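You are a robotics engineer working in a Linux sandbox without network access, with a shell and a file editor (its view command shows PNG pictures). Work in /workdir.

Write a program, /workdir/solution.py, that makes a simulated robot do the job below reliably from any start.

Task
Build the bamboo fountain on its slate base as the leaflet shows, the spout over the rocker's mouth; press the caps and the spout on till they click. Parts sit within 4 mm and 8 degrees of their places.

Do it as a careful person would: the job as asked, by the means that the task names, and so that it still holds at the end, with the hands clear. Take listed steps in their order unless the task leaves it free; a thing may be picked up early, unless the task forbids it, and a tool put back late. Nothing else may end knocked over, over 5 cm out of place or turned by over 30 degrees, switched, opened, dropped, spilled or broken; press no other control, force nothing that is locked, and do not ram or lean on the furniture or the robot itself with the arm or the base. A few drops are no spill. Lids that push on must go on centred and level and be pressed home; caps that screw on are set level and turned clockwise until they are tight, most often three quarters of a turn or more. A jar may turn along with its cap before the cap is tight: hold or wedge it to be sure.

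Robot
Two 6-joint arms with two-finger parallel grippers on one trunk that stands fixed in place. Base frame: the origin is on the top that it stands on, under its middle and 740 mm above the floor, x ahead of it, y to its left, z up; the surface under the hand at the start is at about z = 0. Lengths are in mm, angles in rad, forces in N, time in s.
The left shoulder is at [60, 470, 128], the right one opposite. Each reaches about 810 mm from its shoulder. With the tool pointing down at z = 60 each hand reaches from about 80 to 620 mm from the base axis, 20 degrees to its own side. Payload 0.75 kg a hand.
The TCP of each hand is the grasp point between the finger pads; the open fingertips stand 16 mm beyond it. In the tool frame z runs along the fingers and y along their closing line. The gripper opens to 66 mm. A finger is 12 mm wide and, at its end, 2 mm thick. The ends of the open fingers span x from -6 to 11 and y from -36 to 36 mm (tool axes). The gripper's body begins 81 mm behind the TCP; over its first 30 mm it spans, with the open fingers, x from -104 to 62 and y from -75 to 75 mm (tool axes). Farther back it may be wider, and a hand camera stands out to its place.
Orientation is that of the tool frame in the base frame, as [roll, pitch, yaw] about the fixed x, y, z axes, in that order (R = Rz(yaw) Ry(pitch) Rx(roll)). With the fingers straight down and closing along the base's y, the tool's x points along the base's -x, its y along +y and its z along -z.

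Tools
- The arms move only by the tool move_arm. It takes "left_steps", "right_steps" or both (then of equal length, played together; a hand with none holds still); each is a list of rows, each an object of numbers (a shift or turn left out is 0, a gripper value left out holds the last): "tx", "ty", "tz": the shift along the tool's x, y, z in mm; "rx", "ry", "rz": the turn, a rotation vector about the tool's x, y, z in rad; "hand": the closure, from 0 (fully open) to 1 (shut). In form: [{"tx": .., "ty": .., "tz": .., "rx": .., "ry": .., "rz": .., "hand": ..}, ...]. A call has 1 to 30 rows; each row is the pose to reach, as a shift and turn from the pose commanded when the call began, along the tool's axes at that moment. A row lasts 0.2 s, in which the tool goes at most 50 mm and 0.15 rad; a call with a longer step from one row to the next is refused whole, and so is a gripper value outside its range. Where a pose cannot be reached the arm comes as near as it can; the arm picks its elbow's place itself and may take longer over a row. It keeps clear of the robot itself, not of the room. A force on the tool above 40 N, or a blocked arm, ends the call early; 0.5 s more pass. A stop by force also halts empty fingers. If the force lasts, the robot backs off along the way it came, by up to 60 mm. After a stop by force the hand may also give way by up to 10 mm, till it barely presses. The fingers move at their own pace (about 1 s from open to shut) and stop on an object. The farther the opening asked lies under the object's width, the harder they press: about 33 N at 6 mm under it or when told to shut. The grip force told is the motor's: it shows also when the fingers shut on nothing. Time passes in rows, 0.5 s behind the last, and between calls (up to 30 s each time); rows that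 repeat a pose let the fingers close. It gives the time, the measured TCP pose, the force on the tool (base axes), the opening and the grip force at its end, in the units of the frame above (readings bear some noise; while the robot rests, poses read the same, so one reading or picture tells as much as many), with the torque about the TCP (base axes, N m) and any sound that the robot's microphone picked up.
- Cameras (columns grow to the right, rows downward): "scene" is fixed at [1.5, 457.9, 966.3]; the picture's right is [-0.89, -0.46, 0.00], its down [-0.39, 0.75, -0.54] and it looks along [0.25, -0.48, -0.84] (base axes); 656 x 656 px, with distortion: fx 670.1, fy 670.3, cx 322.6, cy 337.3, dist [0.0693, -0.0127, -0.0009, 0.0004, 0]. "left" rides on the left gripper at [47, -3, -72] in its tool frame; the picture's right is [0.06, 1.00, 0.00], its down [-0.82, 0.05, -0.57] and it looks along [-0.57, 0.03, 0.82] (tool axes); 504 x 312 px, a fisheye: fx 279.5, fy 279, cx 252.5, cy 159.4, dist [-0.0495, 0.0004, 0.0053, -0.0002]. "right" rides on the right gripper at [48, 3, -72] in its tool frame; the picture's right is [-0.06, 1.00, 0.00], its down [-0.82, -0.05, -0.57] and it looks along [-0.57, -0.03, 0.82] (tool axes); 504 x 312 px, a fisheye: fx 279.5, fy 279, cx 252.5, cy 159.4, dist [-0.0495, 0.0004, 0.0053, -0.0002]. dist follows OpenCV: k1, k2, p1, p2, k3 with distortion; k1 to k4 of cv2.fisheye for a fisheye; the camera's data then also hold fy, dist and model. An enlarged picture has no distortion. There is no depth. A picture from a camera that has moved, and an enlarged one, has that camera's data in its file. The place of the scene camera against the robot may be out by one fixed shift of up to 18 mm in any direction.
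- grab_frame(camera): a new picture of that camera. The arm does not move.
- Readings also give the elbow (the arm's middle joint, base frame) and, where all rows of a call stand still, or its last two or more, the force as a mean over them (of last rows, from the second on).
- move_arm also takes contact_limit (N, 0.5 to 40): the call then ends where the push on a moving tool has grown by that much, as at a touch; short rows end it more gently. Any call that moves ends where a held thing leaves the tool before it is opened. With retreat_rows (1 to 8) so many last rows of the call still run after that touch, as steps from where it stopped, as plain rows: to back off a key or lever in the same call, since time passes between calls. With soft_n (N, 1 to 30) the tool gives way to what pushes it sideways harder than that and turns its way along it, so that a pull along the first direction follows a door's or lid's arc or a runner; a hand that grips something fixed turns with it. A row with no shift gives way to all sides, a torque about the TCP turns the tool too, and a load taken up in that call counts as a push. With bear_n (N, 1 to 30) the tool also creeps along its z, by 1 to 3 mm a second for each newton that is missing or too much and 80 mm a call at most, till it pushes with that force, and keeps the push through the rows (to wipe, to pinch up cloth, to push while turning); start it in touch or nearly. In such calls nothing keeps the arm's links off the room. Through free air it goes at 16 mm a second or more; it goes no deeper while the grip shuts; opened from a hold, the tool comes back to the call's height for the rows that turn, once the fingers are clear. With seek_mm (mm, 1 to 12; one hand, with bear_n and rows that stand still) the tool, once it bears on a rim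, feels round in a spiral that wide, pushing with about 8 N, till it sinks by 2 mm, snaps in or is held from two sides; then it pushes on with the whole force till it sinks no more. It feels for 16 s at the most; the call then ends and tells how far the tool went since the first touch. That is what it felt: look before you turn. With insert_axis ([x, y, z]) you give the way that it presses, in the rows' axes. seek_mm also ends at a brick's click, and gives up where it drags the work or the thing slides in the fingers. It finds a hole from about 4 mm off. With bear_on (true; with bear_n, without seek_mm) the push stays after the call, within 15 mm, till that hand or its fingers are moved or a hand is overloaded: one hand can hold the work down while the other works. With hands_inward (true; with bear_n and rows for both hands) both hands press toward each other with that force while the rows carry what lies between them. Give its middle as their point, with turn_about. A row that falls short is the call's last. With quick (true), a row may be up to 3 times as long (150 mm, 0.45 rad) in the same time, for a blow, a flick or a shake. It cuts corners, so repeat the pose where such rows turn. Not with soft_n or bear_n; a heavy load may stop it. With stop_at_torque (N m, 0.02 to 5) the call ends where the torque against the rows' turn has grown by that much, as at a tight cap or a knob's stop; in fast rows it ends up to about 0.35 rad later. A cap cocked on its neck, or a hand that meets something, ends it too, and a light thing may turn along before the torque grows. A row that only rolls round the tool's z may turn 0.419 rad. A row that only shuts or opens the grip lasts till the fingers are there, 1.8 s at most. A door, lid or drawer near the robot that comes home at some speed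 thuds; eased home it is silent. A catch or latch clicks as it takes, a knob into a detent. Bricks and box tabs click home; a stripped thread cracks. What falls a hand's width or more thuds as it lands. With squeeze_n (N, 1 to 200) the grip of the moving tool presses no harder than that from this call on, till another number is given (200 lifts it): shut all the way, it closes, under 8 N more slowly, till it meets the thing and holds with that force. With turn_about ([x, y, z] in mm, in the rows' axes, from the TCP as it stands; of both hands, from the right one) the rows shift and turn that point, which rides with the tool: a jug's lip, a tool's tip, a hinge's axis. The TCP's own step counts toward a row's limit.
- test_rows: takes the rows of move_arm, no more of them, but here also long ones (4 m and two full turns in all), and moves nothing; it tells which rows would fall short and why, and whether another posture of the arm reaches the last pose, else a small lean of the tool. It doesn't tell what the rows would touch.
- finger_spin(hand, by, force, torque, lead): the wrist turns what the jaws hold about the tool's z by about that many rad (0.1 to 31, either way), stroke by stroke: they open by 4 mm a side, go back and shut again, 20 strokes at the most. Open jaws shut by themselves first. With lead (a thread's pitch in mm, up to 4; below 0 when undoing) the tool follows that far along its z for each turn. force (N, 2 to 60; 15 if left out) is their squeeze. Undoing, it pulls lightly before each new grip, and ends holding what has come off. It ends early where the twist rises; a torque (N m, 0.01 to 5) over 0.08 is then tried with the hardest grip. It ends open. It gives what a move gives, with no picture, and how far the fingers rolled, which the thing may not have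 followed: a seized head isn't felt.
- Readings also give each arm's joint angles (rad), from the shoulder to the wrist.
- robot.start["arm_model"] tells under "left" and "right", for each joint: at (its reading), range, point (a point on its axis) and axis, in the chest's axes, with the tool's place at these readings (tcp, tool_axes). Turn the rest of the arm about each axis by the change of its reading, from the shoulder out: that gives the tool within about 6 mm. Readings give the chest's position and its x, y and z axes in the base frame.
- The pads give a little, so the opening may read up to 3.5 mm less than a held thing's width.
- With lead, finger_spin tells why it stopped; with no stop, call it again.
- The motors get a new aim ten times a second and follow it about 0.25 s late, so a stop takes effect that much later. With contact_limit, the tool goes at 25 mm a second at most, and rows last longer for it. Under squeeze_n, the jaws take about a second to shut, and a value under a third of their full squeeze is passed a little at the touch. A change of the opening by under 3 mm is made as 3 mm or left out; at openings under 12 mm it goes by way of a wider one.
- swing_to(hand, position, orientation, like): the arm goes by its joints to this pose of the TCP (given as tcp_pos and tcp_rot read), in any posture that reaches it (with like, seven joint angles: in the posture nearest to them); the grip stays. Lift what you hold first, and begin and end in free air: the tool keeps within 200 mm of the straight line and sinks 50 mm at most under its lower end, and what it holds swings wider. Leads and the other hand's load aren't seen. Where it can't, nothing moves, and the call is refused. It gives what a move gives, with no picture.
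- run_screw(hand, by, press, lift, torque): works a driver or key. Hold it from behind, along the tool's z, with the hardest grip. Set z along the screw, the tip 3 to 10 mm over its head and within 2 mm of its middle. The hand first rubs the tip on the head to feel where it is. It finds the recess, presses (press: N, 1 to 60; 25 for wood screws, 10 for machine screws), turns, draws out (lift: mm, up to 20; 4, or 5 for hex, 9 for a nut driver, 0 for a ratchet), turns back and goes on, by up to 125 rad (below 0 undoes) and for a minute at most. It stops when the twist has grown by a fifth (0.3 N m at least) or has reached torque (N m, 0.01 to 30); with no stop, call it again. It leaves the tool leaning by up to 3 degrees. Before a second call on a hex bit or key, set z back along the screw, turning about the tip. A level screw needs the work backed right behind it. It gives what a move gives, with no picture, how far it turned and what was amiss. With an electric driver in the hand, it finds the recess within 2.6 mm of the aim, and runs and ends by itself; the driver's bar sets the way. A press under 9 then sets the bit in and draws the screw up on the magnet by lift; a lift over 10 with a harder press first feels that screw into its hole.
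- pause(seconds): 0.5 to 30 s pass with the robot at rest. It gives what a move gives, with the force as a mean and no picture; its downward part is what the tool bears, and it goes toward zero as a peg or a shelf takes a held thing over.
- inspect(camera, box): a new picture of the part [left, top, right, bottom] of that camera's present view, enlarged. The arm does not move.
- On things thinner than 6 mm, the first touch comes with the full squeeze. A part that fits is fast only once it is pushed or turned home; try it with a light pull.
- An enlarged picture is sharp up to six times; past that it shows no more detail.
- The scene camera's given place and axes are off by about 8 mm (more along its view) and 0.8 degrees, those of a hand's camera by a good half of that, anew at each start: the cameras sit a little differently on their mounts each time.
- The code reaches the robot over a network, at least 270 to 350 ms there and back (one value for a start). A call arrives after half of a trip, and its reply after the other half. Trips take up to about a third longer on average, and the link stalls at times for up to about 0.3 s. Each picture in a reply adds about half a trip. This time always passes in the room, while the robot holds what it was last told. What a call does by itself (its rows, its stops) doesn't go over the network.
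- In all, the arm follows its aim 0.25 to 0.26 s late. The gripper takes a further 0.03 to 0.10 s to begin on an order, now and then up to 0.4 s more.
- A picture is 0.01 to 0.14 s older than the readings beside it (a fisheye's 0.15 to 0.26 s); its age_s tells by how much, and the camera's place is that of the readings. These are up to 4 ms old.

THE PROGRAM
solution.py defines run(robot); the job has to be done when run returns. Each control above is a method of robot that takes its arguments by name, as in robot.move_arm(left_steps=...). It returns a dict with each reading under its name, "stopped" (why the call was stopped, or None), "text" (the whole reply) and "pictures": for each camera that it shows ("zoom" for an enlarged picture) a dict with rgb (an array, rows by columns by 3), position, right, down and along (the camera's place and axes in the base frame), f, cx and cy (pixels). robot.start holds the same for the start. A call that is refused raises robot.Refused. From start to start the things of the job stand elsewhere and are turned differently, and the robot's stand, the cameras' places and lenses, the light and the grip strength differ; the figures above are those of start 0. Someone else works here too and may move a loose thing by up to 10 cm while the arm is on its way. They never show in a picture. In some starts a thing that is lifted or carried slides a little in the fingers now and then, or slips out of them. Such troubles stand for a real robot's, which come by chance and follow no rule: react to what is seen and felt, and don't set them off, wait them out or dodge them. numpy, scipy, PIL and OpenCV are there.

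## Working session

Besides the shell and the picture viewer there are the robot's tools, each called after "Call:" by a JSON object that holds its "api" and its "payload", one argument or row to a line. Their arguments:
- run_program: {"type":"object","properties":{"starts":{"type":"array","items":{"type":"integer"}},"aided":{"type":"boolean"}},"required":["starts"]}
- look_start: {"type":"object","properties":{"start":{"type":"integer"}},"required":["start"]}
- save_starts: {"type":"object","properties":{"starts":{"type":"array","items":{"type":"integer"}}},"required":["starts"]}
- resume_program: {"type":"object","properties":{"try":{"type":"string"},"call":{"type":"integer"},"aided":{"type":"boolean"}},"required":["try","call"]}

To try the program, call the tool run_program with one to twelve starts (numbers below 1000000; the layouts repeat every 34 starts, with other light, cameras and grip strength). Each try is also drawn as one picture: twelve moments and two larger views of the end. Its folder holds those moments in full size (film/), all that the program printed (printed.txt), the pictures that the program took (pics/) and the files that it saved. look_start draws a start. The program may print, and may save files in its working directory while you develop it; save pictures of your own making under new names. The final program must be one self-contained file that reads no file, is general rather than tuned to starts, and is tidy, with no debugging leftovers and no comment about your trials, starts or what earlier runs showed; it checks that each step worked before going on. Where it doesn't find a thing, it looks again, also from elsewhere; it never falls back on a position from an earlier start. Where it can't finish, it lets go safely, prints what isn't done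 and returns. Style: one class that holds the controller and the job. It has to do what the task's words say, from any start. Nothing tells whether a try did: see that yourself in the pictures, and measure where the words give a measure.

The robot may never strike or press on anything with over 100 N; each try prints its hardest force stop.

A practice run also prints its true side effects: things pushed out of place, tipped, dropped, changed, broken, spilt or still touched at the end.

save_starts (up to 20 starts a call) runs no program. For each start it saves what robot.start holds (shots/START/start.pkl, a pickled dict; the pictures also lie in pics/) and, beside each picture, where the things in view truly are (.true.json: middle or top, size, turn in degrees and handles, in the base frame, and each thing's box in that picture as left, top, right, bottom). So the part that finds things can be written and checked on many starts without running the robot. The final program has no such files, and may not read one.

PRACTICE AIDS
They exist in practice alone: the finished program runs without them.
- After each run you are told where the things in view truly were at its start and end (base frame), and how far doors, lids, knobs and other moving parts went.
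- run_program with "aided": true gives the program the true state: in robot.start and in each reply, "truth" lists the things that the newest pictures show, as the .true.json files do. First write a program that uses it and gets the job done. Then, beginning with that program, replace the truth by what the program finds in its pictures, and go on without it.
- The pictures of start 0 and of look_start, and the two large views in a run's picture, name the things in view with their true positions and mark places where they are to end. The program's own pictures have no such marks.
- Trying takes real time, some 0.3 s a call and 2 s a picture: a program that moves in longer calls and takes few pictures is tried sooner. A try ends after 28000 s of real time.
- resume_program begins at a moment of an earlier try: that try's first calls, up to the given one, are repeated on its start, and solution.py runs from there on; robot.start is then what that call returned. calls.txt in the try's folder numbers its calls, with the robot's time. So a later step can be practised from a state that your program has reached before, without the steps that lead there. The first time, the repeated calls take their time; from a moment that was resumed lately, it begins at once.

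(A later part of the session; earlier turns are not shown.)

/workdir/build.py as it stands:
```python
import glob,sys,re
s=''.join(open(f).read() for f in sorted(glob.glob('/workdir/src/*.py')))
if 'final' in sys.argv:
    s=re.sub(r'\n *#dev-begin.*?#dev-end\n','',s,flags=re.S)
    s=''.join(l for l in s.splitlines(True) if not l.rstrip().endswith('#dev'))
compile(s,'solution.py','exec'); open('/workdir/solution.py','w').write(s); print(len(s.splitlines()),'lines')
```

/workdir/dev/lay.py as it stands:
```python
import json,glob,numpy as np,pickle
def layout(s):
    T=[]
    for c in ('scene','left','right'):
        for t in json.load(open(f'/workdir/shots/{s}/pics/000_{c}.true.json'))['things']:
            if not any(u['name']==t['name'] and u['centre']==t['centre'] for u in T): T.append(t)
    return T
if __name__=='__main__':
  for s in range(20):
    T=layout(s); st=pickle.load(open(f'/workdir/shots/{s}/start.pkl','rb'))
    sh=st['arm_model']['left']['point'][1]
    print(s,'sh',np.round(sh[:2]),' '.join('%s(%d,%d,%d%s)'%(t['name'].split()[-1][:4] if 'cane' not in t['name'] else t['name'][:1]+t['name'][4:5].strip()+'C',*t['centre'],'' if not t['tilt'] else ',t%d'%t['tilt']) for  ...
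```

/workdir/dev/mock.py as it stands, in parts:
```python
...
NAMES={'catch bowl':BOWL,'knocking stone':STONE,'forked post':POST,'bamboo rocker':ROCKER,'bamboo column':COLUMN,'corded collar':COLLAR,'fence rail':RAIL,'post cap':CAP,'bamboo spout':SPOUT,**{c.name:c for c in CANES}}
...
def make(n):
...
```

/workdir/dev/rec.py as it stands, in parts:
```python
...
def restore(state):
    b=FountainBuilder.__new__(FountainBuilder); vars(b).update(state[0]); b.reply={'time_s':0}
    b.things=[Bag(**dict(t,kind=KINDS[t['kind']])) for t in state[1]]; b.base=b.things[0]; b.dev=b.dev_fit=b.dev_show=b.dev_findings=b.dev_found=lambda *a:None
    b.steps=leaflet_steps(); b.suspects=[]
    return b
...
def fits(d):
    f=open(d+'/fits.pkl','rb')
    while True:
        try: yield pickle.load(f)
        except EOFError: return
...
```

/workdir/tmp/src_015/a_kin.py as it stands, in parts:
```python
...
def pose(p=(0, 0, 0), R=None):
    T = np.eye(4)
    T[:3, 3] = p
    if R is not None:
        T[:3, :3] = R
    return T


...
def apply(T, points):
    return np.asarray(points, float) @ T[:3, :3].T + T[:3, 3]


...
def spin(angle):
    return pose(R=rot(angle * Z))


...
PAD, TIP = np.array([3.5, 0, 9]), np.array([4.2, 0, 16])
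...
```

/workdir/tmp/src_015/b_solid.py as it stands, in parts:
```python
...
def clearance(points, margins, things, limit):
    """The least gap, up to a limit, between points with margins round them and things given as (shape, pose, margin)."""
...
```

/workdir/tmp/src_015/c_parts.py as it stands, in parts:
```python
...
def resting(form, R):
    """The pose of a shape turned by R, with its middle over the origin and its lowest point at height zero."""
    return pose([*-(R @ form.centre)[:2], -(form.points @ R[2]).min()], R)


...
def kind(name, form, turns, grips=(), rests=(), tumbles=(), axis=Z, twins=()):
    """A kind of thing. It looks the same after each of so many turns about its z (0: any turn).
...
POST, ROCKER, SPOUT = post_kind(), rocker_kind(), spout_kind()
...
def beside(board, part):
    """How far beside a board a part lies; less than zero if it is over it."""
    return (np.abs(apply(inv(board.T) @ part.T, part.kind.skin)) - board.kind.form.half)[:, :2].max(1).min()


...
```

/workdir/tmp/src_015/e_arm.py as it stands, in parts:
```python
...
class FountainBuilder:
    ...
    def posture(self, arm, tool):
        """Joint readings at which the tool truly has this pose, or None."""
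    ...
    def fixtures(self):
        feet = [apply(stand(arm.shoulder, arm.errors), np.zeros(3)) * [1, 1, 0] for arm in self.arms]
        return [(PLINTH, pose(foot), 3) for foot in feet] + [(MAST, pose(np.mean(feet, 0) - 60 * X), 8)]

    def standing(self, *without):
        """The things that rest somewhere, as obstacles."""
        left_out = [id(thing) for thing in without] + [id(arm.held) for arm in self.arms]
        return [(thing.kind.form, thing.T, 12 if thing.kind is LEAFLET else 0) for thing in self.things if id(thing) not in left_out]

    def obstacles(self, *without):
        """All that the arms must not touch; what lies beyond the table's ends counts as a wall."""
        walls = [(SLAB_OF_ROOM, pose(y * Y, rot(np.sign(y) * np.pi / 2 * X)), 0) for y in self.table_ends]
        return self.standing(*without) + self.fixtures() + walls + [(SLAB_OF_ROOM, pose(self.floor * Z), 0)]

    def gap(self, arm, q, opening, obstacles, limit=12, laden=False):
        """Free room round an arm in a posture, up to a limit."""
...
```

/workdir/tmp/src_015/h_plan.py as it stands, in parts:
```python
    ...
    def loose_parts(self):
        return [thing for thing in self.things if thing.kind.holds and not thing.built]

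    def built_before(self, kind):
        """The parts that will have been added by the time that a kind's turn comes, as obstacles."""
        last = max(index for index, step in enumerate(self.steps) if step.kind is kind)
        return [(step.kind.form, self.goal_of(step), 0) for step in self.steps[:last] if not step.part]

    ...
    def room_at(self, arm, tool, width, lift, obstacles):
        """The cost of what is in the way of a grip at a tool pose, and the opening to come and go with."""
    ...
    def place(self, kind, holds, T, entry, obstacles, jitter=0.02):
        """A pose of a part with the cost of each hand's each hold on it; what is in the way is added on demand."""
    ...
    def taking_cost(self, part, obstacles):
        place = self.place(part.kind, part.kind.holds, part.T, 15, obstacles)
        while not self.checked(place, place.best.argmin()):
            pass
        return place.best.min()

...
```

View /workdir/runs/015_start14/v002_leaflet.jpg

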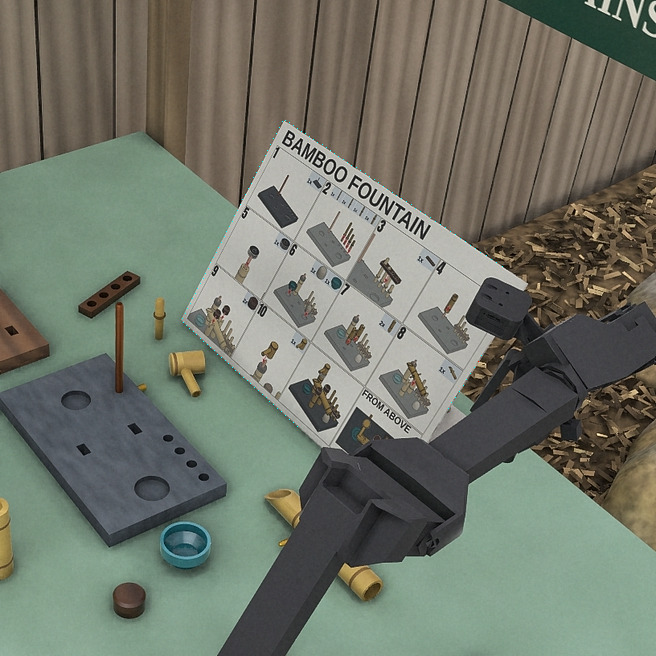

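```bash
cd /workdir/dev && cat ../src/a_kin.py | sed -n 1,205p; cat > t14.py <<'E'
from rec import *
E=list(fits('/workdir/runs/015_start14'))
for e in (E[0],E[-1]):
    b=restore(e['state']); b.allowed=lambda *a:True
    sp=[t for t in b.things if t.kind is SPOUT][0]
    for a in b.arms: a.trim=np.eye(4)
    print(sp.T.round(2))
    fixed=b.obstacles(*b.loose_parts())
    print('cost', b.taking_cost(sp,fixed), b.taking_cost(sp,fixed+b.built_before(SPOUT)), beside(b.base,sp))
    pl=b.place(SPOUT,SPOUT.holds,sp.T,15,b.obstacles(sp))
    print(np.isfinite(pl.best).sum())
    for c in np.argsort(pl.best)[:40]:
        if not np.isfinite(pl.best[c]): break
        arm,hold=b.arms[c//len(pl.holds)],pl.holds[c%len(pl.holds)]
        tool=sp.T@hold.tool; q=b.posture(arm,tool)
        names=[t.kind.name for t in b.things if t is not sp]+['pl','pl','mast','w','w','floor']
        g=[] if q is None else [(n,round(float(b.gap(arm,q,39,[o],5)),1)) for n,o in zip(names,b.obstacles(sp))]
        print(arm.side,pl.best[c].round(2),apply(hold.tool,PAD).round(),tool[:3,2].round(2),tool[:3,1].round(2),b.room_at(arm,tool,30,40,b.obstacles(sp)),[k for k in g if k[1]<3])
E
OMP_NUM_THREADS=1 python t14.py | cut -c1-220
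```

```text
import itertools
from types import SimpleNamespace as Bag

import cv2
import numpy as np
from scipy.spatial import ConvexHull

# ---------------------------------------------------------------- rigid motions

X, Y, Z = np.eye(3)


def unit(v):
    return np.asarray(v, float) / max(np.linalg.norm(v), 1e-12)


def rot(vector):
    """Rotation matrix of a rotation vector."""
    return cv2.Rodrigues(np.asarray(vector, float))[0]


def rotvec(R):
    """Rotation vector of a rotation matrix."""
    s = 0.5 * np.array([R[2, 1] - R[1, 2], R[0, 2] - R[2, 0], R[1, 0] - R[0, 1]])
    sine, cosine = np.linalg.norm(s), (R[0, 0] + R[1, 1] + R[2, 2] - 1) / 2
    if cosine < -0.99:
        return cv2.Rodrigues(np.ascontiguousarray(R[:3, :3]))[0].ravel()
    return s if sine < 1e-9 else s * np.arctan2(sine, cosine) / sine


def pose(p=(0, 0, 0), R=None):
    T = np.eye(4)
    T[:3, 3] = p
    if R is not None:
        T[:3, :3] = R
    return T


def inv(T):
    return pose(-T[:3, :3].T @ T[:3, 3], T[:3, :3].T)


def apply(T, points):
    return np.asarray(points, float) @ T[:3, :3].T + T[:3, 3]


def twist(v):
    """Pose of a shift v[:3] and a turn v[3:]."""
    return pose(v[:3], rot(v[3:]))


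def untwist(T):
    return np.concatenate([T[:3, 3], rotvec(T)])


def backed(tool, distance):
    return tool @ pose(-distance * Z)


def raised(T, height):
    return pose(height * Z) @ T


def nudged(T, v, about):
    """A pose after a shift v[:3] and a turn v[3:] about a point, in the outer frame."""
    return pose(about) @ twist(v) @ pose(-about) @ T


def spin(angle):
    return pose(R=rot(angle * Z))


def angle_between(a, b):
    return np.arccos(np.clip(unit(a) @ unit(b), -1, 1))


def camera_pose(picture):
    u, _, v = np.linalg.svd(np.array([picture["right"], picture["down"], picture["along"]]).T)
    return pose(picture["position"], u @ v)


# ---------------------------------------------------------------- the arms

UPPER_ARM, UPPER_BEND = np.hypot(60, 300), np.arctan2(60, 300)
FOREARM, HAND, SPAN = 300.0, 199.7, 66.0
PAD, TIP = np.array([3.5, 0, 9]), np.array([4.2, 0, 16])
FLANGE = np.array([[0.0, 0, 1], [0, 1, 0], [-1, 0, 0]])
JOINT_LOW = np.array([-2.6, -1.1, 0.42, -2.0, 0.2, -2.95])
JOINT_HIGH = np.array([2.6, 1.16, 2.85, 2.0, 2.1, 2.95])
STICTION = np.array([4.7, 10.5, 7, 0.7, 0.8, 4]) * 1e-3  # rad by which a joint trails its command
SAG = np.array([0, 2.9, 2.0, 20, 13, 0]) * 1e-3  # rad per N m of the arm's weight
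GIVE = np.array([14, 3.3, 3.3, 30, 14, 50]) * 1e-3  # rad per N m of load


def chain(shoulder, q):
    """Poses of the upper arm, the forearm and the tool at the joint angles q, with the joints' axes and pivots."""
    waist = rot(q[0] * Z)
    upper = waist @ rot(q[1] * Y)
    elbow = shoulder + upper @ [60, 0, 300]
    lower = waist @ rot((q[1] + q[2] - np.pi / 2) * Y)
    fore = lower @ rot(q[3] * X)
    wrist = elbow + FOREARM * fore[:, 0]
    hand = fore @ rot(q[4] * Y) @ rot(q[5] * X)
    return Bag(upper=pose(shoulder, upper), lower=pose(elbow, lower), tool=pose(wrist + HAND * hand[:, 0], hand @ FLANGE),
               axes=np.array([Z, waist[:, 1], waist[:, 1], fore[:, 0], fore[:, 1], hand[:, 0]]),
               pivots=np.array([shoulder, shoulder, elbow, wrist, wrist, wrist]))


def forward(shoulder, q):
    return chain(shoulder, q).tool


def backward(shoulder, T):
    """Joint angles (elbow up, wrist bent forward) for one or many tool poses; NaN out of reach."""
    w = T[..., :3, 3] - HAND * T[..., :3, 2] - shoulder
    cosine = ((w ** 2).sum(-1) - UPPER_ARM ** 2 - FOREARM ** 2) / (2 * UPPER_ARM * FOREARM)
    bend = np.arccos(np.where(np.abs(cosine) < 1, cosine, np.nan))
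    inner = np.arctan2(FOREARM * np.sin(bend), UPPER_ARM + FOREARM * np.cos(bend))
    q0 = np.arctan2(w[..., 1], w[..., 0])
    q1 = np.arctan2(np.hypot(w[..., 0], w[..., 1]), w[..., 2]) - inner - UPPER_BEND
    q2 = bend + UPPER_BEND
    along = np.stack([np.cos(q0) * np.sin(q1 + q2), np.sin(q0) * np.sin(q1 + q2), np.cos(q1 + q2)], -1)
    across = np.stack([-np.sin(q0), np.cos(q0), 0 * q0], -1)
    M = np.stack([along, across, np.cross(along, across)], -2) @ T[..., :3, :3] @ FLANGE.T
    return np.stack([q0, q1, q2, np.arctan2(M[..., 1, 0], -M[..., 2, 0]),
                     np.arccos(np.clip(M[..., 0, 0], -1, 1)), np.arctan2(M[..., 0, 1], M[..., 0, 2])], -1)


def within_limits(q, slack=0.0):
    """Whether postures keep to the joints' ranges, with the wrist well in front of the waist's axis."""
    ahead = UPPER_ARM * np.sin(q[..., 1] + UPPER_BEND) + FOREARM * np.sin(q[..., 1] + q[..., 2])
    return ((q > JOINT_LOW - slack) & (q < JOINT_HIGH + slack)).all(-1) & (ahead > 70 - 400 * slack)


def awkwardness(q):
    """Cost of a posture: it grows toward the joints' limits and is infinite beyond them."""
    room = np.minimum(q - JOINT_LOW, JOINT_HIGH - q)
    cost = (np.maximum(1 - room / 0.25, 0) ** 2).sum(-1) + 0.12 * q[..., 3] ** 2 + 0.02 * q[..., 5] ** 2
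    return np.where(within_limits(q), cost, np.inf)


def torques(links, point, force):
    """Joint torques, in N m, of a force that acts at a point."""
    return (links.axes * np.cross(point - links.pivots, force)).sum(1) * 1e-3


def weight_torques(q):
    links = chain(np.zeros(3), q)
    elbow, wrist = links.pivots[2:4]
    masses = ((0.8, 0.7 * elbow, 2), (0.75, 0.4 * elbow + 0.6 * wrist, 3), (0.85, apply(links.tool, [-8, 0, 70 - HAND]), 6))
    levers = links.axes[:, 1::-1] * [1, -1]
    return sum(9.81e-3 * mass * (levers * (point - links.pivots)[:, :2]).sum(1) * (np.arange(6) < joints)
               for mass, point, joints in masses)


# An arm's errors: joint offsets, joint flex, the stand's shift and tilt, the camera's shift and turn.
ARM_ERRORS = np.hstack([[0.045] * 6, [0.001, 0.004, 0.005, 0.015, 0.015, 0.001], [25, 25, 2], [0.005] * 2, [4, 4, 7], [0.01] * 3])
CAMERA_SEAT = np.array([48.0, 0, -72])
GAZE = 0.45  # rad from the fingers' line to the middle of what the hand camera sees past them


def stand(shoulder, errors):
    return pose(shoulder) @ twist(np.append(errors[12:17], 0))


def bending(q, errors):
    return errors[:6] + errors[6:12] * weight_torques(q)


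def true_tool(shoulder, q, errors):
    return stand(shoulder, errors) @ forward(np.zeros(3), q + bending(q, errors))


def true_camera(tool, lens, errors):
    return tool @ nudged(lens, errors[17:], CAMERA_SEAT)


def derivative(function, x, scales):
    """Rates at which a pose, in its own frame, changes with each of its parameters."""
    undo = inv(function(x))
    return np.array([untwist(undo @ function(x + h * e)) / h for h, e in zip(1e-3 * scales, np.eye(len(x)))]).T


def stride(a, b):
    """Length of a move between two postures, in mm of the tool's travel or its like in turning."""
    change = untwist(inv(forward(np.zeros(3), a)) @ forward(np.zeros(3), b))
    return max(np.linalg.norm(change[:3]), 300 * np.linalg.norm(change[3:]), 200 * np.abs(b - a).max())


def subdivided(path, step):
    postures = [path[0]]
    for a, b in zip(path, path[1:]):
        postures += list(np.linspace(a, b, int(stride(a, b) / step) + 2)[1:])
    return np.array(postures)


def paced(path, pace):
    """Postures along a path, one for each row, that ease in and out and lie at most pace apart."""
    postures = subdivided(path, 15)
    lengths = np.cumsum([0] + [stride(a, b) + 1e-6 for a, b in zip(postures, postures[1:])])
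    for count in itertools.count(1):
        speeds = np.minimum(np.minimum(np.arange(count) + 1, np.arange(count, 0, -1)), 3) / 3
        if speeds.sum() * pace >= lengths[-1]:
            stops = np.cumsum(speeds) / speeds.sum() * lengths[-1]
            return np.array([np.interp(stops, lengths, joint) for joint in postures.T]).T
[[ -0.05   0.36  -0.93 483.48]
 [ -0.16   0.92   0.36 100.18]
 [  0.99   0.17   0.01  15.1 ]
 [  0.     0.     0.     1.  ]]
cost inf inf 60.07314169512185
6
left 1.01 [ 0.  0. 40.] [ 0.29  0.07 -0.95] [0.36 0.92 0.17] (inf, 66.0) [('slate base', 1.5), ('floor', 2.8)]
left 1.02 [ 0.  0. 40.] [ 0.51 -0.04 -0.86] [0.36 0.92 0.17] (inf, 66.0) [('slate base', -25.3), ('floor', 2.3)]
left 1.12 [ 0.  0. 40.] [ 0.51 -0.04 -0.86] [-0.36 -0.92 -0.17] (inf, 66.0) [('slate base', -25.1)]
left 1.15 [ 0.  0. 40.] [ 0.29  0.07 -0.95] [-0.36 -0.92 -0.17] (inf, 66.0) [('slate base', -9.0)]
left 1.22 [ 0.  0. 40.] [ 0.7  -0.14 -0.7 ] [0.36 0.92 0.17] (inf, 66.0) [('slate base', -7.0), ('floor', 2.3)]
left 1.25 [ 0.  0. 40.] [ 0.05  0.16 -0.99] [-0.36 -0.92 -0.17] (inf, 66.0) [('slate base', -8.8)]
[[ -0.05   0.36  -0.93 483.48]
 [ -0.16   0.92   0.36 100.18]
 [  0.99   0.17   0.01  15.1 ]
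 [  0.     0.     0.     1.  ]]
cost inf inf 60.07314169512185
6
left 1.01 [ 0.  0. 40.] [ 0.29  0.07 -0.95] [0.36 0.92 0.17] (inf, 66.0) [('slate base', 1.5), ('column', -2.4), ('collar', -1.5), ('floor', 2.8)]
left 1.03 [ 0.  0. 40.] [ 0.51 -0.04 -0.86] [0.36 0.92 0.17] (inf, 66.0) [('slate base', -25.3), ('column', -14.5), ('collar', -13.4), ('floor', 2.3)]
left 1.13 [ 0.  0. 40.] [ 0.51 -0.04 -0.86] [-0.36 -0.92 -0.17] (inf, 66.0) [('slate base', -25.1), ('bowl', -2.5), ('column', -15.4), ('collar', -16.8)]
left 1.14 [ 0.  0. 40.] [ 0.29  0.07 -0.95] [-0.36 -0.92 -0.17] (inf, 66.0) [('slate base', -9.0), ('column', -13.5), ('collar', -9.5)]
left 1.24 [ 0.  0. 40.] [ 0.7  -0.14 -0.7 ] [0.36 0.92 0.17] (inf, 66.0) [('slate base', -7.0), ('column', -16.8), ('collar', -15.2), ('rocker', -5.1), ('floor', 2.3)]
left 1.25 [ 0.  0. 40.] [ 0.05  0.16 -0.99] [-0.36 -0.92 -0.17] (inf, 66.0) [('slate base', -8.8), ('column', -14.0), ('collar', -10.0)]
```

```bash
cd /workdir && for s in 17 11 18 39 7; do echo == $s; grep -n -E "PLAN cap|PLAN spout|push|snap|RESULT (cap|spout)" runs/015_start$s/log.txt | sed -E 's/ pad .*//' | cut -c1-150 | sed -n '/PLAN cap/,$p' | head -32; done
```

```text
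== 17
361:[1619.7 c 146] PLAN cap right final cost 0.12
376:[1668.4 c 149] RESULT cap [  4.871  36.234 103.054] [1.094 0.003] False
379:[1682.7 c 150]     push 9 [ 0.732 -0.053  0.172] [1.5, 2.4, 11.3]
380:[1684.3 c 150]     push 14 [ 0.231 -0.672  0.581] [-1.9, -2.4, 12.6]
381:[1686.0 c 150]    reply: right None ['heard: snap'] [ 0.908  0.665  0.873  0.073  1.504 -0.688]
382:[1686.0 c 150]     push 19 [ 0.49  -1.606 -0.678] [-1.0, -1.2, 16.3]
385:[1692.8 c 151] RESULT cap [  5.237  36.347 101.843] [0.457 0.002] True
386:[1692.8 c 151] PLAN cap right final cost 0.01
406:[1773.2 c 154]    reply: right None ['heard: snap'] [ 1.049  0.557  1.11  -0.017  1.428 -0.009]
409:[1778.0 c 155] RESULT cap [  4.771 -35.356 102.895] [1.127 0.003] True
412:[1793.3 c 156]     push 9 [-1.241 -0.07   0.487] [-3.5, -8.3, 5.0]
413:[1794.8 c 156]     push 14 [-1.132  0.117  0.271] [-3.6, -5.7, 10.9]
414:[1796.4 c 156]     push 19 [-0.966  0.403 -0.27 ] [3.6, 5.5, 20.8]
417:[1803.1 c 156] RESULT cap [  4.856 -35.326 102.796] [1.064 0.004] True
418:[1803.1 c 156] PLAN spout right final cost 2.55
433:[1855.2 c 158] RESULT spout [-66.266  56.078 136.738] [1.648 0.008] False
436:[1878.2 c 159]     push 9 [-1.306  0.43  -0.093] [-2.5, 2.5, 6.8]
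437:[1879.8 c 159]    reply: left None ['heard: snap'] [-0.937  0.492  0.998  0.14   1.395 -0.496]
438:[1879.8 c 159]     push 14 [-1.58  -0.182 -1.221] [-1.1, 0.8, 11.7]
439:[1881.3 c 159]     push 19 [-1.58  -0.182 -1.221] [1.9, -2.6, 18.0]
442:[1887.2 c 160] RESULT spout [-65.522  55.744 135.698] [0.583 0.019] True
== 11
269:[1001.5 c  84] PLAN cap right final cost 0.59
285:[1052.8 c  86] RESULT cap [  4.533  36.589 103.087] [1.322 0.004] False
288:[1075.1 c  88]    reply: left None ['heard: snap'] [-0.902  0.595  0.986  0.054  1.548 -0.108]
289:[1076.5 c  88]     push 9 [-0.152  0.186 -0.165] [-0.1, 0.2, 8.7]
290:[1078.0 c  88]     push 14 [-0.279  0.341 -0.166] [-5.1, 6.3, 12.9]
291:[1079.5 c  88]     push 19 [-0.605  0.108 -0.548] [-1.7, 1.9, 17.1]
294:[1085.1 c  88] RESULT cap [  4.876  36.294 103.383] [1.421 0.001] True
295:[1085.1 c  88] PLAN cap right final cost 0.2
311:[1136.1 c  91] RESULT cap [  5.164 -35.341 102.877] [1.116 0.001] False
314:[1160.9 c  92]     push 9 [ 0.117 -0.185 -0.234] [3.8, -5.8, 12.4]
315:[1162.4 c  92]     push 14 [-0.095  0.154 -0.239] [0.2, -1.2, 15.0]
316:[1163.8 c  92]    reply: left None ['heard: snap'] [-1.028  0.417  1.285  0.054  1.422  0.937]
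317:[1163.8 c  92]     push 19 [ 0.467  0.009 -1.183] [0.5, -2.9, 18.7]
320:[1169.4 c  93] RESULT cap [  4.693 -35.669 101.81 ] [0.468 0.002] True
321:[1169.4 c  96] PLAN spout left [502. 449.   0.] cost 4.82
335:[1221.5 c  98] RESULT spout [-377.472  172.768    1.222] [1.858 0.009] False
336:[1221.5 c  98] PLAN spout left final cost 0.03
352:[1268.0 c 100] RESULT spout [-66.199  56.108 136.715] [1.509 0.003] False
355:[1281.8 c 101]     push 9 [-0.059  0.057  0.058] [1.5, -2.0, 11.4]
356:[1283.2 c 101]     push 14 [-0.059  0.057  0.058] [-0.4, -0.9, 12.3]
357:[1284.7 c 101]     push 19 [-0.347  0.334  0.054] [-1.6, 2.5, 16.6]
358:[1286.1 c 101]    reply: left None ['heard: snap'] [-0.782  0.426  1.089  0.054  1.616  0.401]
359:[1286.1 c 101]     push 23 [-0.218 -0.345 -1.498] [-4.3, 4.8, 17.1]
362:[1291.8 c 101] RESULT spout [-65.71   55.756 135.843] [0.798 0.004] True
== 18
287:[1113.2 c  87] PLAN cap right final cost 0.1
303:[1156.0 c  89] RESULT cap [  4.649  36.523 103.147] [1.305 0.001] False
306:[1171.1 c  90]     push 9 [-0.903 -1.611 -0.462] [-4.7, -8.5, 4.8]
307:[1172.6 c  90]     push 14 [-0.777 -0.969 -1.5  ] [1.8, 3.9, 15.6]
308:[1174.1 c  90]    reply: right None ['heard: snap'] [ 1.086  0.696  0.822 -0.03   1.436 -0.094]
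309:[1174.1 c  90]     push 19 [-0.869 -1.128 -2.098] [0.0, -0.1, 17.1]
312:[1180.1 c  90] RESULT cap [  4.854  36.311 102.076] [0.37  0.002] True
313:[1180.1 c  91] PLAN cap left final cost 0.03
327:[1225.9 c  94]    reply: left None ['heard: snap'] [-1.133  0.504  1.189  0.007  1.461 -0.602]
330:[1230.2 c  95] RESULT cap [  5.605 -35.549 102.995] [1.24  0.002] True
333:[1244.9 c  97]     push 9 [-0.382  0.83  -0.209] [-3.5, 6.7, 7.0]
334:[1246.3 c  97]     push 14 [-0.129  0.285 -0.204] [0.4, -0.4, 15.4]
335:[1247.8 c  97]     push 19 [ 0.18   0.575 -0.601] [-1.4, 1.1, 18.7]
338:[1254.5 c  97] RESULT cap [  5.871 -35.573 103.103] [1.463 0.001] True
339:[1254.5 c 100] PLAN spout left [  74. -155.   15.] cost 7.04
353:[1311.3 c 102] RESULT spout [ 188.38  -231.354   15.38 ] [1.751 0.003] False
354:[1311.3 c 102] PLAN spout right final cost 2.21
370:[1373.8 c 104] RESULT spout [-66.435  56.088 136.821] [1.682 0.005] False
373:[1394.2 c 105]     push 9 [-0.221 -0.487 -0.601] [1.8, -3.3, 10.1]
374:[1395.7 c 105]    reply: left None ['heard: snap'] [-0.888  0.443  1.054  0.002  1.662 -0.887]
375:[1395.7 c 105]     push 14 [-0.583 -0.349 -1.086] [-1.2, -0.4, 13.9]
376:[1397.2 c 105]     push 19 [-0.414 -0.231 -1.801] [2.5, -3.9, 20.6]
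379:[1404.2 c 106] RESULT spout [-65.591  55.695 135.996] [0.879 0.014] True
== 39
307:[1114.3 c  98] PLAN cap right final cost 0.56
323:[1169.8 c 101] RESULT cap [  4.587  36.602 102.994] [1.231 0.001] False
326:[1190.8 c 102]    reply: left None ['heard: snap'] [-0.866  0.595  0.99  -0.012  1.571 -0.478]
327:[1192.2 c 102]     push 9 [ 0.251 -0.309  0.002] [4.6, -5.0, 11.7]
328:[1193.7 c 102]     push 14 [0. 0. 0.] [3.8, -4.6, 14.2]
329:[1195.1 c 102]     push 19 [0. 0. 0.] [-0.8, 0.5, 15.6]
332:[1200.9 c 102] RESULT cap [  4.445  36.621 102.869] [1.202 0.002] True
333:[1200.9 c 102] PLAN cap right final cost 0.16
349:[1250.6 c 105] RESULT cap [  4.636 -35.378 102.744] [1.045 0.001] False
352:[1273.7 c 107]     push 9 [0. 0. 0.] [-0.1, -0.2, 7.8]
353:[1275.1 c 107]     push 14 [ 0.249 -0.032 -0.296] [3.4, -5.3, 14.3]
354:[1276.6 c 107]    reply: left None ['heard: snap'] [-0.995  0.415  1.293 -0.017  1.445  0.962]
355:[1276.6 c 107]     push 19 [-0.117  0.177 -1.718] [0.4, 1.1, 15.5]
358:[1282.3 c 107] RESULT cap [  4.399 -35.506 101.631] [0.818 0.005] True
359:[1282.3 c 110] PLAN spout left [181. 213.  15.] cost 6.67
373:[1329.7 c 112] RESULT spout [-125.015 -197.012   15.019] [1.142 0.017] False
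374:[1329.7 c 112] PLAN spout right final cost 2.11
390:[1394.2 c 114] RESULT spout [-65.807  56.048 137.006] [2.135 0.062] False
393:[1415.7 c 115]     push 9 [-0.068  0.066  0.363] [-4.2, 4.4, 6.9]
394:[1417.2 c 115]     push 14 [0. 0. 0.] [-1.4, 0.1, 13.6]
395:[1418.6 c 115]    reply: left None ['heard: snap'] [-0.744  0.445  1.058 -0.017  1.663  0.042]
396:[1418.6 c 115]     push 19 [-0.823 -0.547 -1.139] [-6.4, 5.0, 14.7]
399:[1425.2 c 115] RESULT spout [-65.737  55.704 135.955] [1.245 0.062] True
== 7
323:[1341.8 c 119] PLAN cap right final cost 0.11
339:[1388.5 c 122] RESULT cap [  4.931  36.47  103.174] [1.265 0.   ] False
342:[1402.1 c 123]     push 9 [-1.402 -1.167 -0.25 ] [-6.3, -9.0, 5.6]
343:[1403.6 c 123]     push 14 [-0.845 -1.094 -0.209] [0.8, 1.8, 13.8]
344:[1405.1 c 123]    reply: right None ['heard: snap'] [ 0.93   0.649  0.902  0.009  1.47  -0.264]
345:[1405.1 c 123]     push 19 [-1.745 -1.617 -1.235] [-3.4, -3.3, 14.9]
348:[1411.7 c 123] RESULT cap [  4.802  36.172 102.244] [0.368 0.002] True
349:[1411.7 c 124] PLAN cap right final cost 0.14
365:[1458.8 c 125] RESULT cap [  4.87  -35.578 102.824] [0.926 0.002] False
368:[1473.1 c 127]     push 9 [0. 0. 0.] [-0.7, -1.3, 7.6]
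369:[1474.5 c 127]     push 14 [0.396 0.277 0.02 ] [-4.6, -7.4, 9.8]
370:[1476.0 c 127]    reply: right None ['heard: snap'] [ 1.049  0.613  0.962 -0.038  1.587  0.639]
371:[1476.0 c 127]     push 19 [ 0.299  0.117 -1.181] [3.0, 5.3, 19.4]
374:[1482.6 c 127] RESULT cap [  4.843 -35.72  102.013] [0.306 0.003] True
375:[1482.6 c 129] PLAN spout left [134. 276.  15.] cost 6.5
389:[1532.1 c 132] RESULT spout [-293.996 -220.037   15.657] [2.009 0.015] False
390:[1532.1 c 132] PLAN spout right final cost 1.92
406:[1596.0 c 134] RESULT spout [-66.127  55.987 136.963] [1.827 0.007] False
409:[1621.5 c 135]     push 9 [-0.098  0.428 -0.81 ] [4.8, -5.2, 12.8]
410:[1623.0 c 135]     push 14 [-0.302  0.363 -0.613] [1.9, -2.3, 15.6]
411:[1624.4 c 135]     push 19 [-1.461  1.21  -2.209] [-3.2, 3.7, 17.0]
412:[1625.8 c 135]    reply: left None ['heard: snap'] [-0.909  0.478  1.026  0.077  1.353 -0.122]
413:[1625.8 c 135]     push 23 [-1.13   0.792 -1.431] [1.1, -2.2, 23.4]
416:[1631.7 c 135] RESULT spout [-65.844  55.956 135.756] [0.519 0.015] True
```

```bash
cd /workdir/dev && cat > feas.py <<'E'
"""feas.py n: share of sampled resting places with no grip (empty base, no neighbours)"""
from mock import *
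LEFT=['forked post','short cane','fence rail','bamboo spout']
def cases(reps,kinds=None):
  for L in range(20):
    r,b=make(L); b.floor=0; b.allowed=lambda *a:True; rng=np.random.default_rng(L)
    b.things=b.things[:3]; T=layout(L)
    for t in T:
        if t['name'] not in NAMES or t['name'].endswith('cane') and t['name']!='short cane': continue
        for _ in range(reps):
            names=[n for n in NAMES if (n in LEFT)==(t['name'] in LEFT) and (n in LEFT or not n.endswith('cane'))]
            k=NAMES[names[rng.integers(len(names))]]
            b.things[1].T=pose(b.base.T[:3,3]+[rng.uniform(197,245),rng.uniform(-135,20),0])@spin(rng.normal()*.05)
            rest=k.rests[rng.integers(1,3)] if k is SPOUT else k.rests[2] if k is POST else resting(k.form,np.eye(3))
            for i in range(300):
                U=pose(np.array(t['centre'])*[1,1,0]+rng.normal(size=3)*[1,1,0]*(15+i/10))@spin(rng.uniform(0,7))@rest; P=apply(U,k.skin)
                if clearance(P,0,b.standing()+b.fixtures(),14)>=14 and P[:,1].max()<b.table_ends[1]-60: break
            if kinds and k.name not in kinds: continue
            p=Bag(kind=k,T=U,built=False); b.things.append(p)
            yield L,r,b,p
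            b.things.pop()
if __name__=='__main__':
  n={}
  for L,r,b,p in cases(int(sys.argv[1]),sys.argv[2:]):
    c=b.taking_cost(p,b.obstacles(p)); n.setdefault(p.kind.name,[]).append(c)
    if np.isinf(c): print(L,p.kind.name,apply(p.T,p.kind.form.centre).round(),'base',b.base.T[:2,3].round(),'leaf',b.things[1].T[:2,3].round(),'axis',(p.T[:3,:3]@p.kind.axis).round(2),flush=True)
  for k,v in n.items(): print(k,len(v),np.isinf(v).sum(),np.percentile(np.minimum(v,9),[50,90,97]).round(1))
E
time OMP_NUM_THREADS=1 python feas.py 10
```

```text
0 bowl [ 689. -314.   15.] base [ 350. -120.] leaf [ 561. -236.] axis [0. 0. 1.]
5 spout [475. 116.  12.] base [350.  80.] leaf [549. -10.] axis [0.99 0.13 0.  ]
7 spout [302. 117.  12.] base [350. -20.] leaf [586. -50.] axis [-0.85  0.52  0.  ]
7 post [291.  40.  14.] base [350. -20.] leaf [ 547. -121.] axis [ 1.  -0.1  0. ]
7 post [338.  75.  14.] base [350. -20.] leaf [ 585. -126.] axis [0.8 0.6 0. ]
13 spout [491. 123.  12.] base [350. 130.] leaf [557.  76.] axis [ 0.61 -0.8   0.  ]
16 spout [440. 109.  12.] base [300.  30.] leaf [512. -96.] axis [-0.96 -0.28  0.  ]
cap 266 0 [0.  0.  0.1]
column 229 0 [0.  0.  0.1]
stone 210 0 [0.  0.  0.1]
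collar 241 0 [0.  0.  0.1]
rocker 225 0 [0.  0.2 0.5]
bowl 229 1 [0.  0.  0.1]
short cane 260 0 [0.  0.  0.1]
spout 250 4 [1.  1.2 1.5]
rail 258 0 [0.  0.1 0.4]
post 222 2 [0.3 0.6 1.8]
real	1m2.335s
user	1m2.159s
sys	0m0.108s
```

```bash
cd /workdir && sed -n 26,62p runs/015_start14/log.txt | cut -c1-170; echo; grep -n -B28 -A12 "FIND AGAIN \['stone'\]" runs/015_start17/log.txt | cut -c1-260
```

```text
[ 209.7 c  10]   v024 sight 0.95/1411 strain 0.01
[ 209.7 c  10] calibrated right [2, 1, 4, 1, 2, 1, 4, 2, 13, 1, 2] [ 0.016  0.     0.001 -0.024 -0.017  0.003  0.    -0.    -0.     0.003 -0.001  0.    -0.828  1.807  0.3
[ 215.8 c  11] follow_base 0 0.96 [ 0.086  0.004  0.     0.     0.    -0.   ]
[ 290.5 c  15]   findings 5
[ 290.5 c  15]   rivals 0.82 []
[ 290.5 c  15] found holder [266.8 321.5  10.9] z [0. 0. 1.] fill 0.9 match 0.82 shown 3.4
[ 317.6 c  15] search 25 18 views; MB 216
[ 317.6 c  40]   findings 183
[ 317.6 c  40]   rivals 0.94 [0.946]
[ 317.6 c  40] found stone [ 279.1 -326.9   19.2] z [ 0.   -0.01  1.  ] fill 1.0 match 0.94 shown 2.0
[ 317.6 c  40]   rivals 0.95 [0.922]
[ 317.6 c  40] found bowl [ 285.4 -163.1   14.8] z [ 0.   -0.01  1.  ] fill 0.94 match 0.95 shown 1.0
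[ 317.6 c  41]   rivals 0.89 [0.625 0.631 0.615 0.603 0.837 0.851 0.852]
[ 317.6 c  41] found post [342.3 529.2  13.7] z [-0.44  0.9   0.  ] fill 0.94 match 0.89 shown 3.18
[ 317.6 c  41]   rivals 0.81 []
[ 317.6 c  41] found column [ 428.  -266.    14.9] z [ 0.   -1.    0.01] fill 0.99 match 0.81 shown 0.97
[ 317.6 c  41]   rivals 0.92 [0.664 0.656 0.646 0.637 0.865 0.868 0.832]
[ 317.6 c  41] found post [148.  246.8  14. ] z [-0.3  -0.95  0.  ] fill 0.89 match 0.92 shown 4.0
[ 317.6 c  41]   rivals 0.87 [0.677]
[ 317.6 c  41] found spout [456.2  90.1  12. ] z [-0.93  0.36  0.01] fill 0.95 match 0.87 shown 2.48
[ 317.6 c  41]   rivals 0.95 []
[ 317.6 c  41] found rail [459.1 301.    5.7] z [-0.01  0.02  1.  ] fill 0.8 match 0.95 shown 3.0
[ 317.6 c  42]   rivals 0.9 [0.739]
[ 317.6 c  42] found cap [ 102.8 -286.4   10.8] z [ 0.01 -0.    1.  ] fill 0.83 match 0.9 shown 3.0
[ 317.6 c  42]   rivals 0.91 []
[ 317.6 c  42] found collar [ 456.4 -451.9    6.2] z [0.02 0.01 1.  ] fill 0.91 match 0.91 shown 2.0
[ 317.6 c  42]   rivals 0.82 [0.679]
[ 317.6 c  42] found cap [ 197.3 -191.2   10.7] z [0.   0.01 1.  ] fill 0.88 match 0.82 shown 1.0
[ 317.6 c  42]   rivals 0.92 [0.699]
[ 317.6 c  42] found longest cane [231.6 391.2  65.9] z [-0. -0.  1.] fill 0.76 match 0.92 shown 3.55
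[ 317.6 c  42]   rivals 0.86 [0.741]
[ 317.6 c  42] found short cane [469.9 186.9  33.1] z [-0.   -0.01  1.  ] fill 0.86 match 0.86 shown 2.0
[ 317.6 c  42]   rivals 0.87 [0.781]
[ 317.6 c  42] found medium cane [232.  345.4  47.8] z [ 0. -0.  1.] fill 0.76 match 0.87 shown 3.25
[ 317.6 c  42]   rivals 0.88 [0.643]
[ 317.6 c  42] found long cane [232.4 299.1  56.9] z [ 0. -0.  1.] fill 0.72 match 0.88 shown 3.42
[ 317.6 c  42]   findings 0

245-[1164.2 c 108]   v078 load stone 0.00/0 0.63/47 0.65/58 1.00/374 strain 2.44
246-[1164.2 c 108]     grip [ 4.792  0.79  -2.097] [ 0.884 -7.069 -1.286] trim [ 1.282  0.873 -0.62 ] [-0.117  0.041 -0.068] tip [-0.475  3.129 -1.186] match 0.61
247-[1173.3 c 110]   v079 load stone 0.00/0 0.19/75 0.53/111 0.99/354 strain 5.22
248-[1173.3 c 110]     grip [-1.44  -0.318  6.007] [ -0.687 -12.244   0.403] trim [-0.077  1.853  0.379] [ 0.063  0.021 -0.131] tip [ 5.895 -4.342 -0.467] match 0.38
249-[1179.2 c 112]   v080 load stone 0.00/0 0.53/73 0.52/110 1.00/354 strain 5.29
250-[1179.2 c 112]     grip [-0.655 -0.318  6.028] [ -1.688 -15.48    0.842] trim [-0.087  1.733  0.299] [ 0.054 -0.002 -0.107] tip [ 6.331 -4.393 -0.343] match 0.51
251-[1179.2 c 112]     align [-0.153 -0.388  1.336] 0.17 [[0.4, -0.2, -4.8], [0.2, 0.1, -2.9], [0.2, 0.4, -1.3]]
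252-[1191.8 c 112]     lower [(9.0, 0.1, 0.6, 9.9, 1.5), (5.0, -0.3, 0.1, 5.4, 2.8), (1.0, 0.1, 0.2, 3.9, 4.7), (-3.0, 1.5, 0.2, 4.8, 9.5), ('W', 2.9, -0.4, 4.6, 7.4)]
253-[1198.9 c 114]   v081 load stone 0.00/0 0.32/76 0.66/85 1.00/368 strain 5.34
254-[1198.9 c 114]     grip [ 0.312 -0.152  7.44 ] [ -0.044 -23.474   0.013] trim [-0.496  1.297 -0.148] [ 0.066 -0.038 -0.071] tip [ 7.144 -6.579 -0.41 ] match 0.49
255-[1204.8 c 116]   v082 load stone 0.00/0 0.53/76 0.60/88 1.00/368 strain 4.5
256-[1204.8 c 116]     grip [ 0.092 -0.182  6.164] [ -0.86  -18.581   0.362] trim [-0.518  1.342 -0.251] [ 0.066 -0.026 -0.072] tip [ 6.03  -5.074 -0.74 ] match 0.55
257-[1204.8 c 116]     align [ 0.225 -0.296  0.11 ] 0.21 [[-0.1, -0.5, -5.3], [-0.2, -1.1, -0.8], [-0.7, -0.8, -0.9], [-0.2, 0.3, -0.1]]
258-[1217.2 c 116]     lower [(9.0, -0.6, -0.7, 7.8, 0.6), (5.0, 0.1, 0.9, 5.6, 0.8), (1.0, 1.2, -0.4, 3.9, 8.2), (-3.0, 1.1, 0.2, 4.5, 10.4), ('W', 2.2, -0.1, 4.4, 9.1)]
259-[1217.2 c 118]   v083 load stone 0.00/0 0.74/58 0.77/53 1.00/370 strain 2.37
260-[1217.2 c 118]     grip [3.712 0.198 1.544] [  0.454 -14.2    -0.319] trim [-0.358  1.531 -0.267] [-0.065  0.004 -0.04 ] tip [ 1.295 -0.139 -1.068] match 0.72
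261-[1228.9 c 120]   v084 locate stone 0.00/0 0.46/96 0.98/94 0.98/345 strain 4.37
262-[1228.9 c 120]     moved [1.129 2.749 3.708] [ -8.172 -10.339   0.792] trim [ 0.098 -0.252 -0.578] fill [0.    0.965 0.904] match 0.7
263-[1228.9 c 120] RESULT stone [102.317   4.59   19.215] [4.752 0.23 ] False
264-[1239.4 c 122]   v085 locate stone 0.67/99 0.35/99 0.70/133 0.98/668 strain 4.09
265-[1239.4 c 122]     moved [1.268 1.363 4.974] [-8.811  6.583 -1.394] trim [ 0.652 -0.401  2.394] fill [0.987 0.979 0.957] match 0.58
266-[1256.8 c 125]   v086 locate stone 0.58/131 0.56/139 0.78/140 0.98/482 strain 3.91
267-[1256.8 c 125]     moved [-0.394  4.547  9.797] [-6.023 -3.429 -1.286] trim [-0.224  0.128  0.165] fill [0.986 0.951 0.988] match 0.64
268-[1256.8 c 125] RESULT stone [99.88   0.715 24.937] [10.808  0.121] False
269-[1256.8 c 125] PLAN stone right final cost 0.05 pad [ 0.  0. 19.] z [ 0.059 -0.106 -0.993] [ 0.  0. -1.] 57 57
270-[1276.9 c 128]   v087 locate stone 0.71/23 0.39/86 0.78/89 1.00/549 strain 3.38
271-[1276.9 c 128]     moved [-1.004  0.62  -9.474] [-4.85  -3.474 -0.743] trim [ 0.577 -0.607 -0.319] fill [0.97  0.79  0.998] match 0.59
272-[1276.9 c 128]     board slate base 0.87 0.95 [1.125 0.003]
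273:[1276.9 c 128] FIND AGAIN ['stone'] [ 341.511 -135.884   24.937]
274-[1311.9 c 129] search 88 3 views; MB 352
275-[1311.9 c 130]   findings 8
276-[1311.9 c 130]   rivals 0.87 [0.633]
277-[1311.9 c 130] found stone [ 337.7 -132.2   38.3] z [-0.7   0.71  0.02] fill 0.99 match 0.87 shown 2.89
278-[1311.9 c 130] PLAN stone left final cost 0.84 pad [ 0.  0. 19.] z [ 0.487 -0.497 -0.719] [ 0.61  -0.358 -0.707] 57 57
279-[1323.1 c 131]   v089 locate stone 0.00/0 0.98/123 0.89/139 0.98/133 strain 1.7
280-[1323.1 c 131]     moved [ 1.686 -0.87  -3.894] [-0.936 -2.732  0.518] trim [-0.049  0.079 -0.569] fill [0.    0.975 1.   ] match 0.92
281-[1323.1 c 131]     board slate base 0.27 0.92 [0.368 0.003]
282-[1332.1 c 132]   gripped stone 38.6 of 39 33.2 [[-0.8, 0.1, -2.9], [-0.2, -0.3, -1.5]]
283-[1344.3 c 132]   v090 load stone 1.00/4 0.98/107 1.00/92 1.00/199 strain 1.42
284-[1344.3 c 132]     grip [0.65  0.188 0.024] [ 0.561 -2.038  0.565] trim [0.412 0.436 0.028] [-0.081  0.044 -0.102] tip [0.253 0.554 0.432] match 0.97
285-[1349.3 c 132]   v091 load stone 1.00/8 0.92/107 1.00/95 0.99/285 strain 1.53
```

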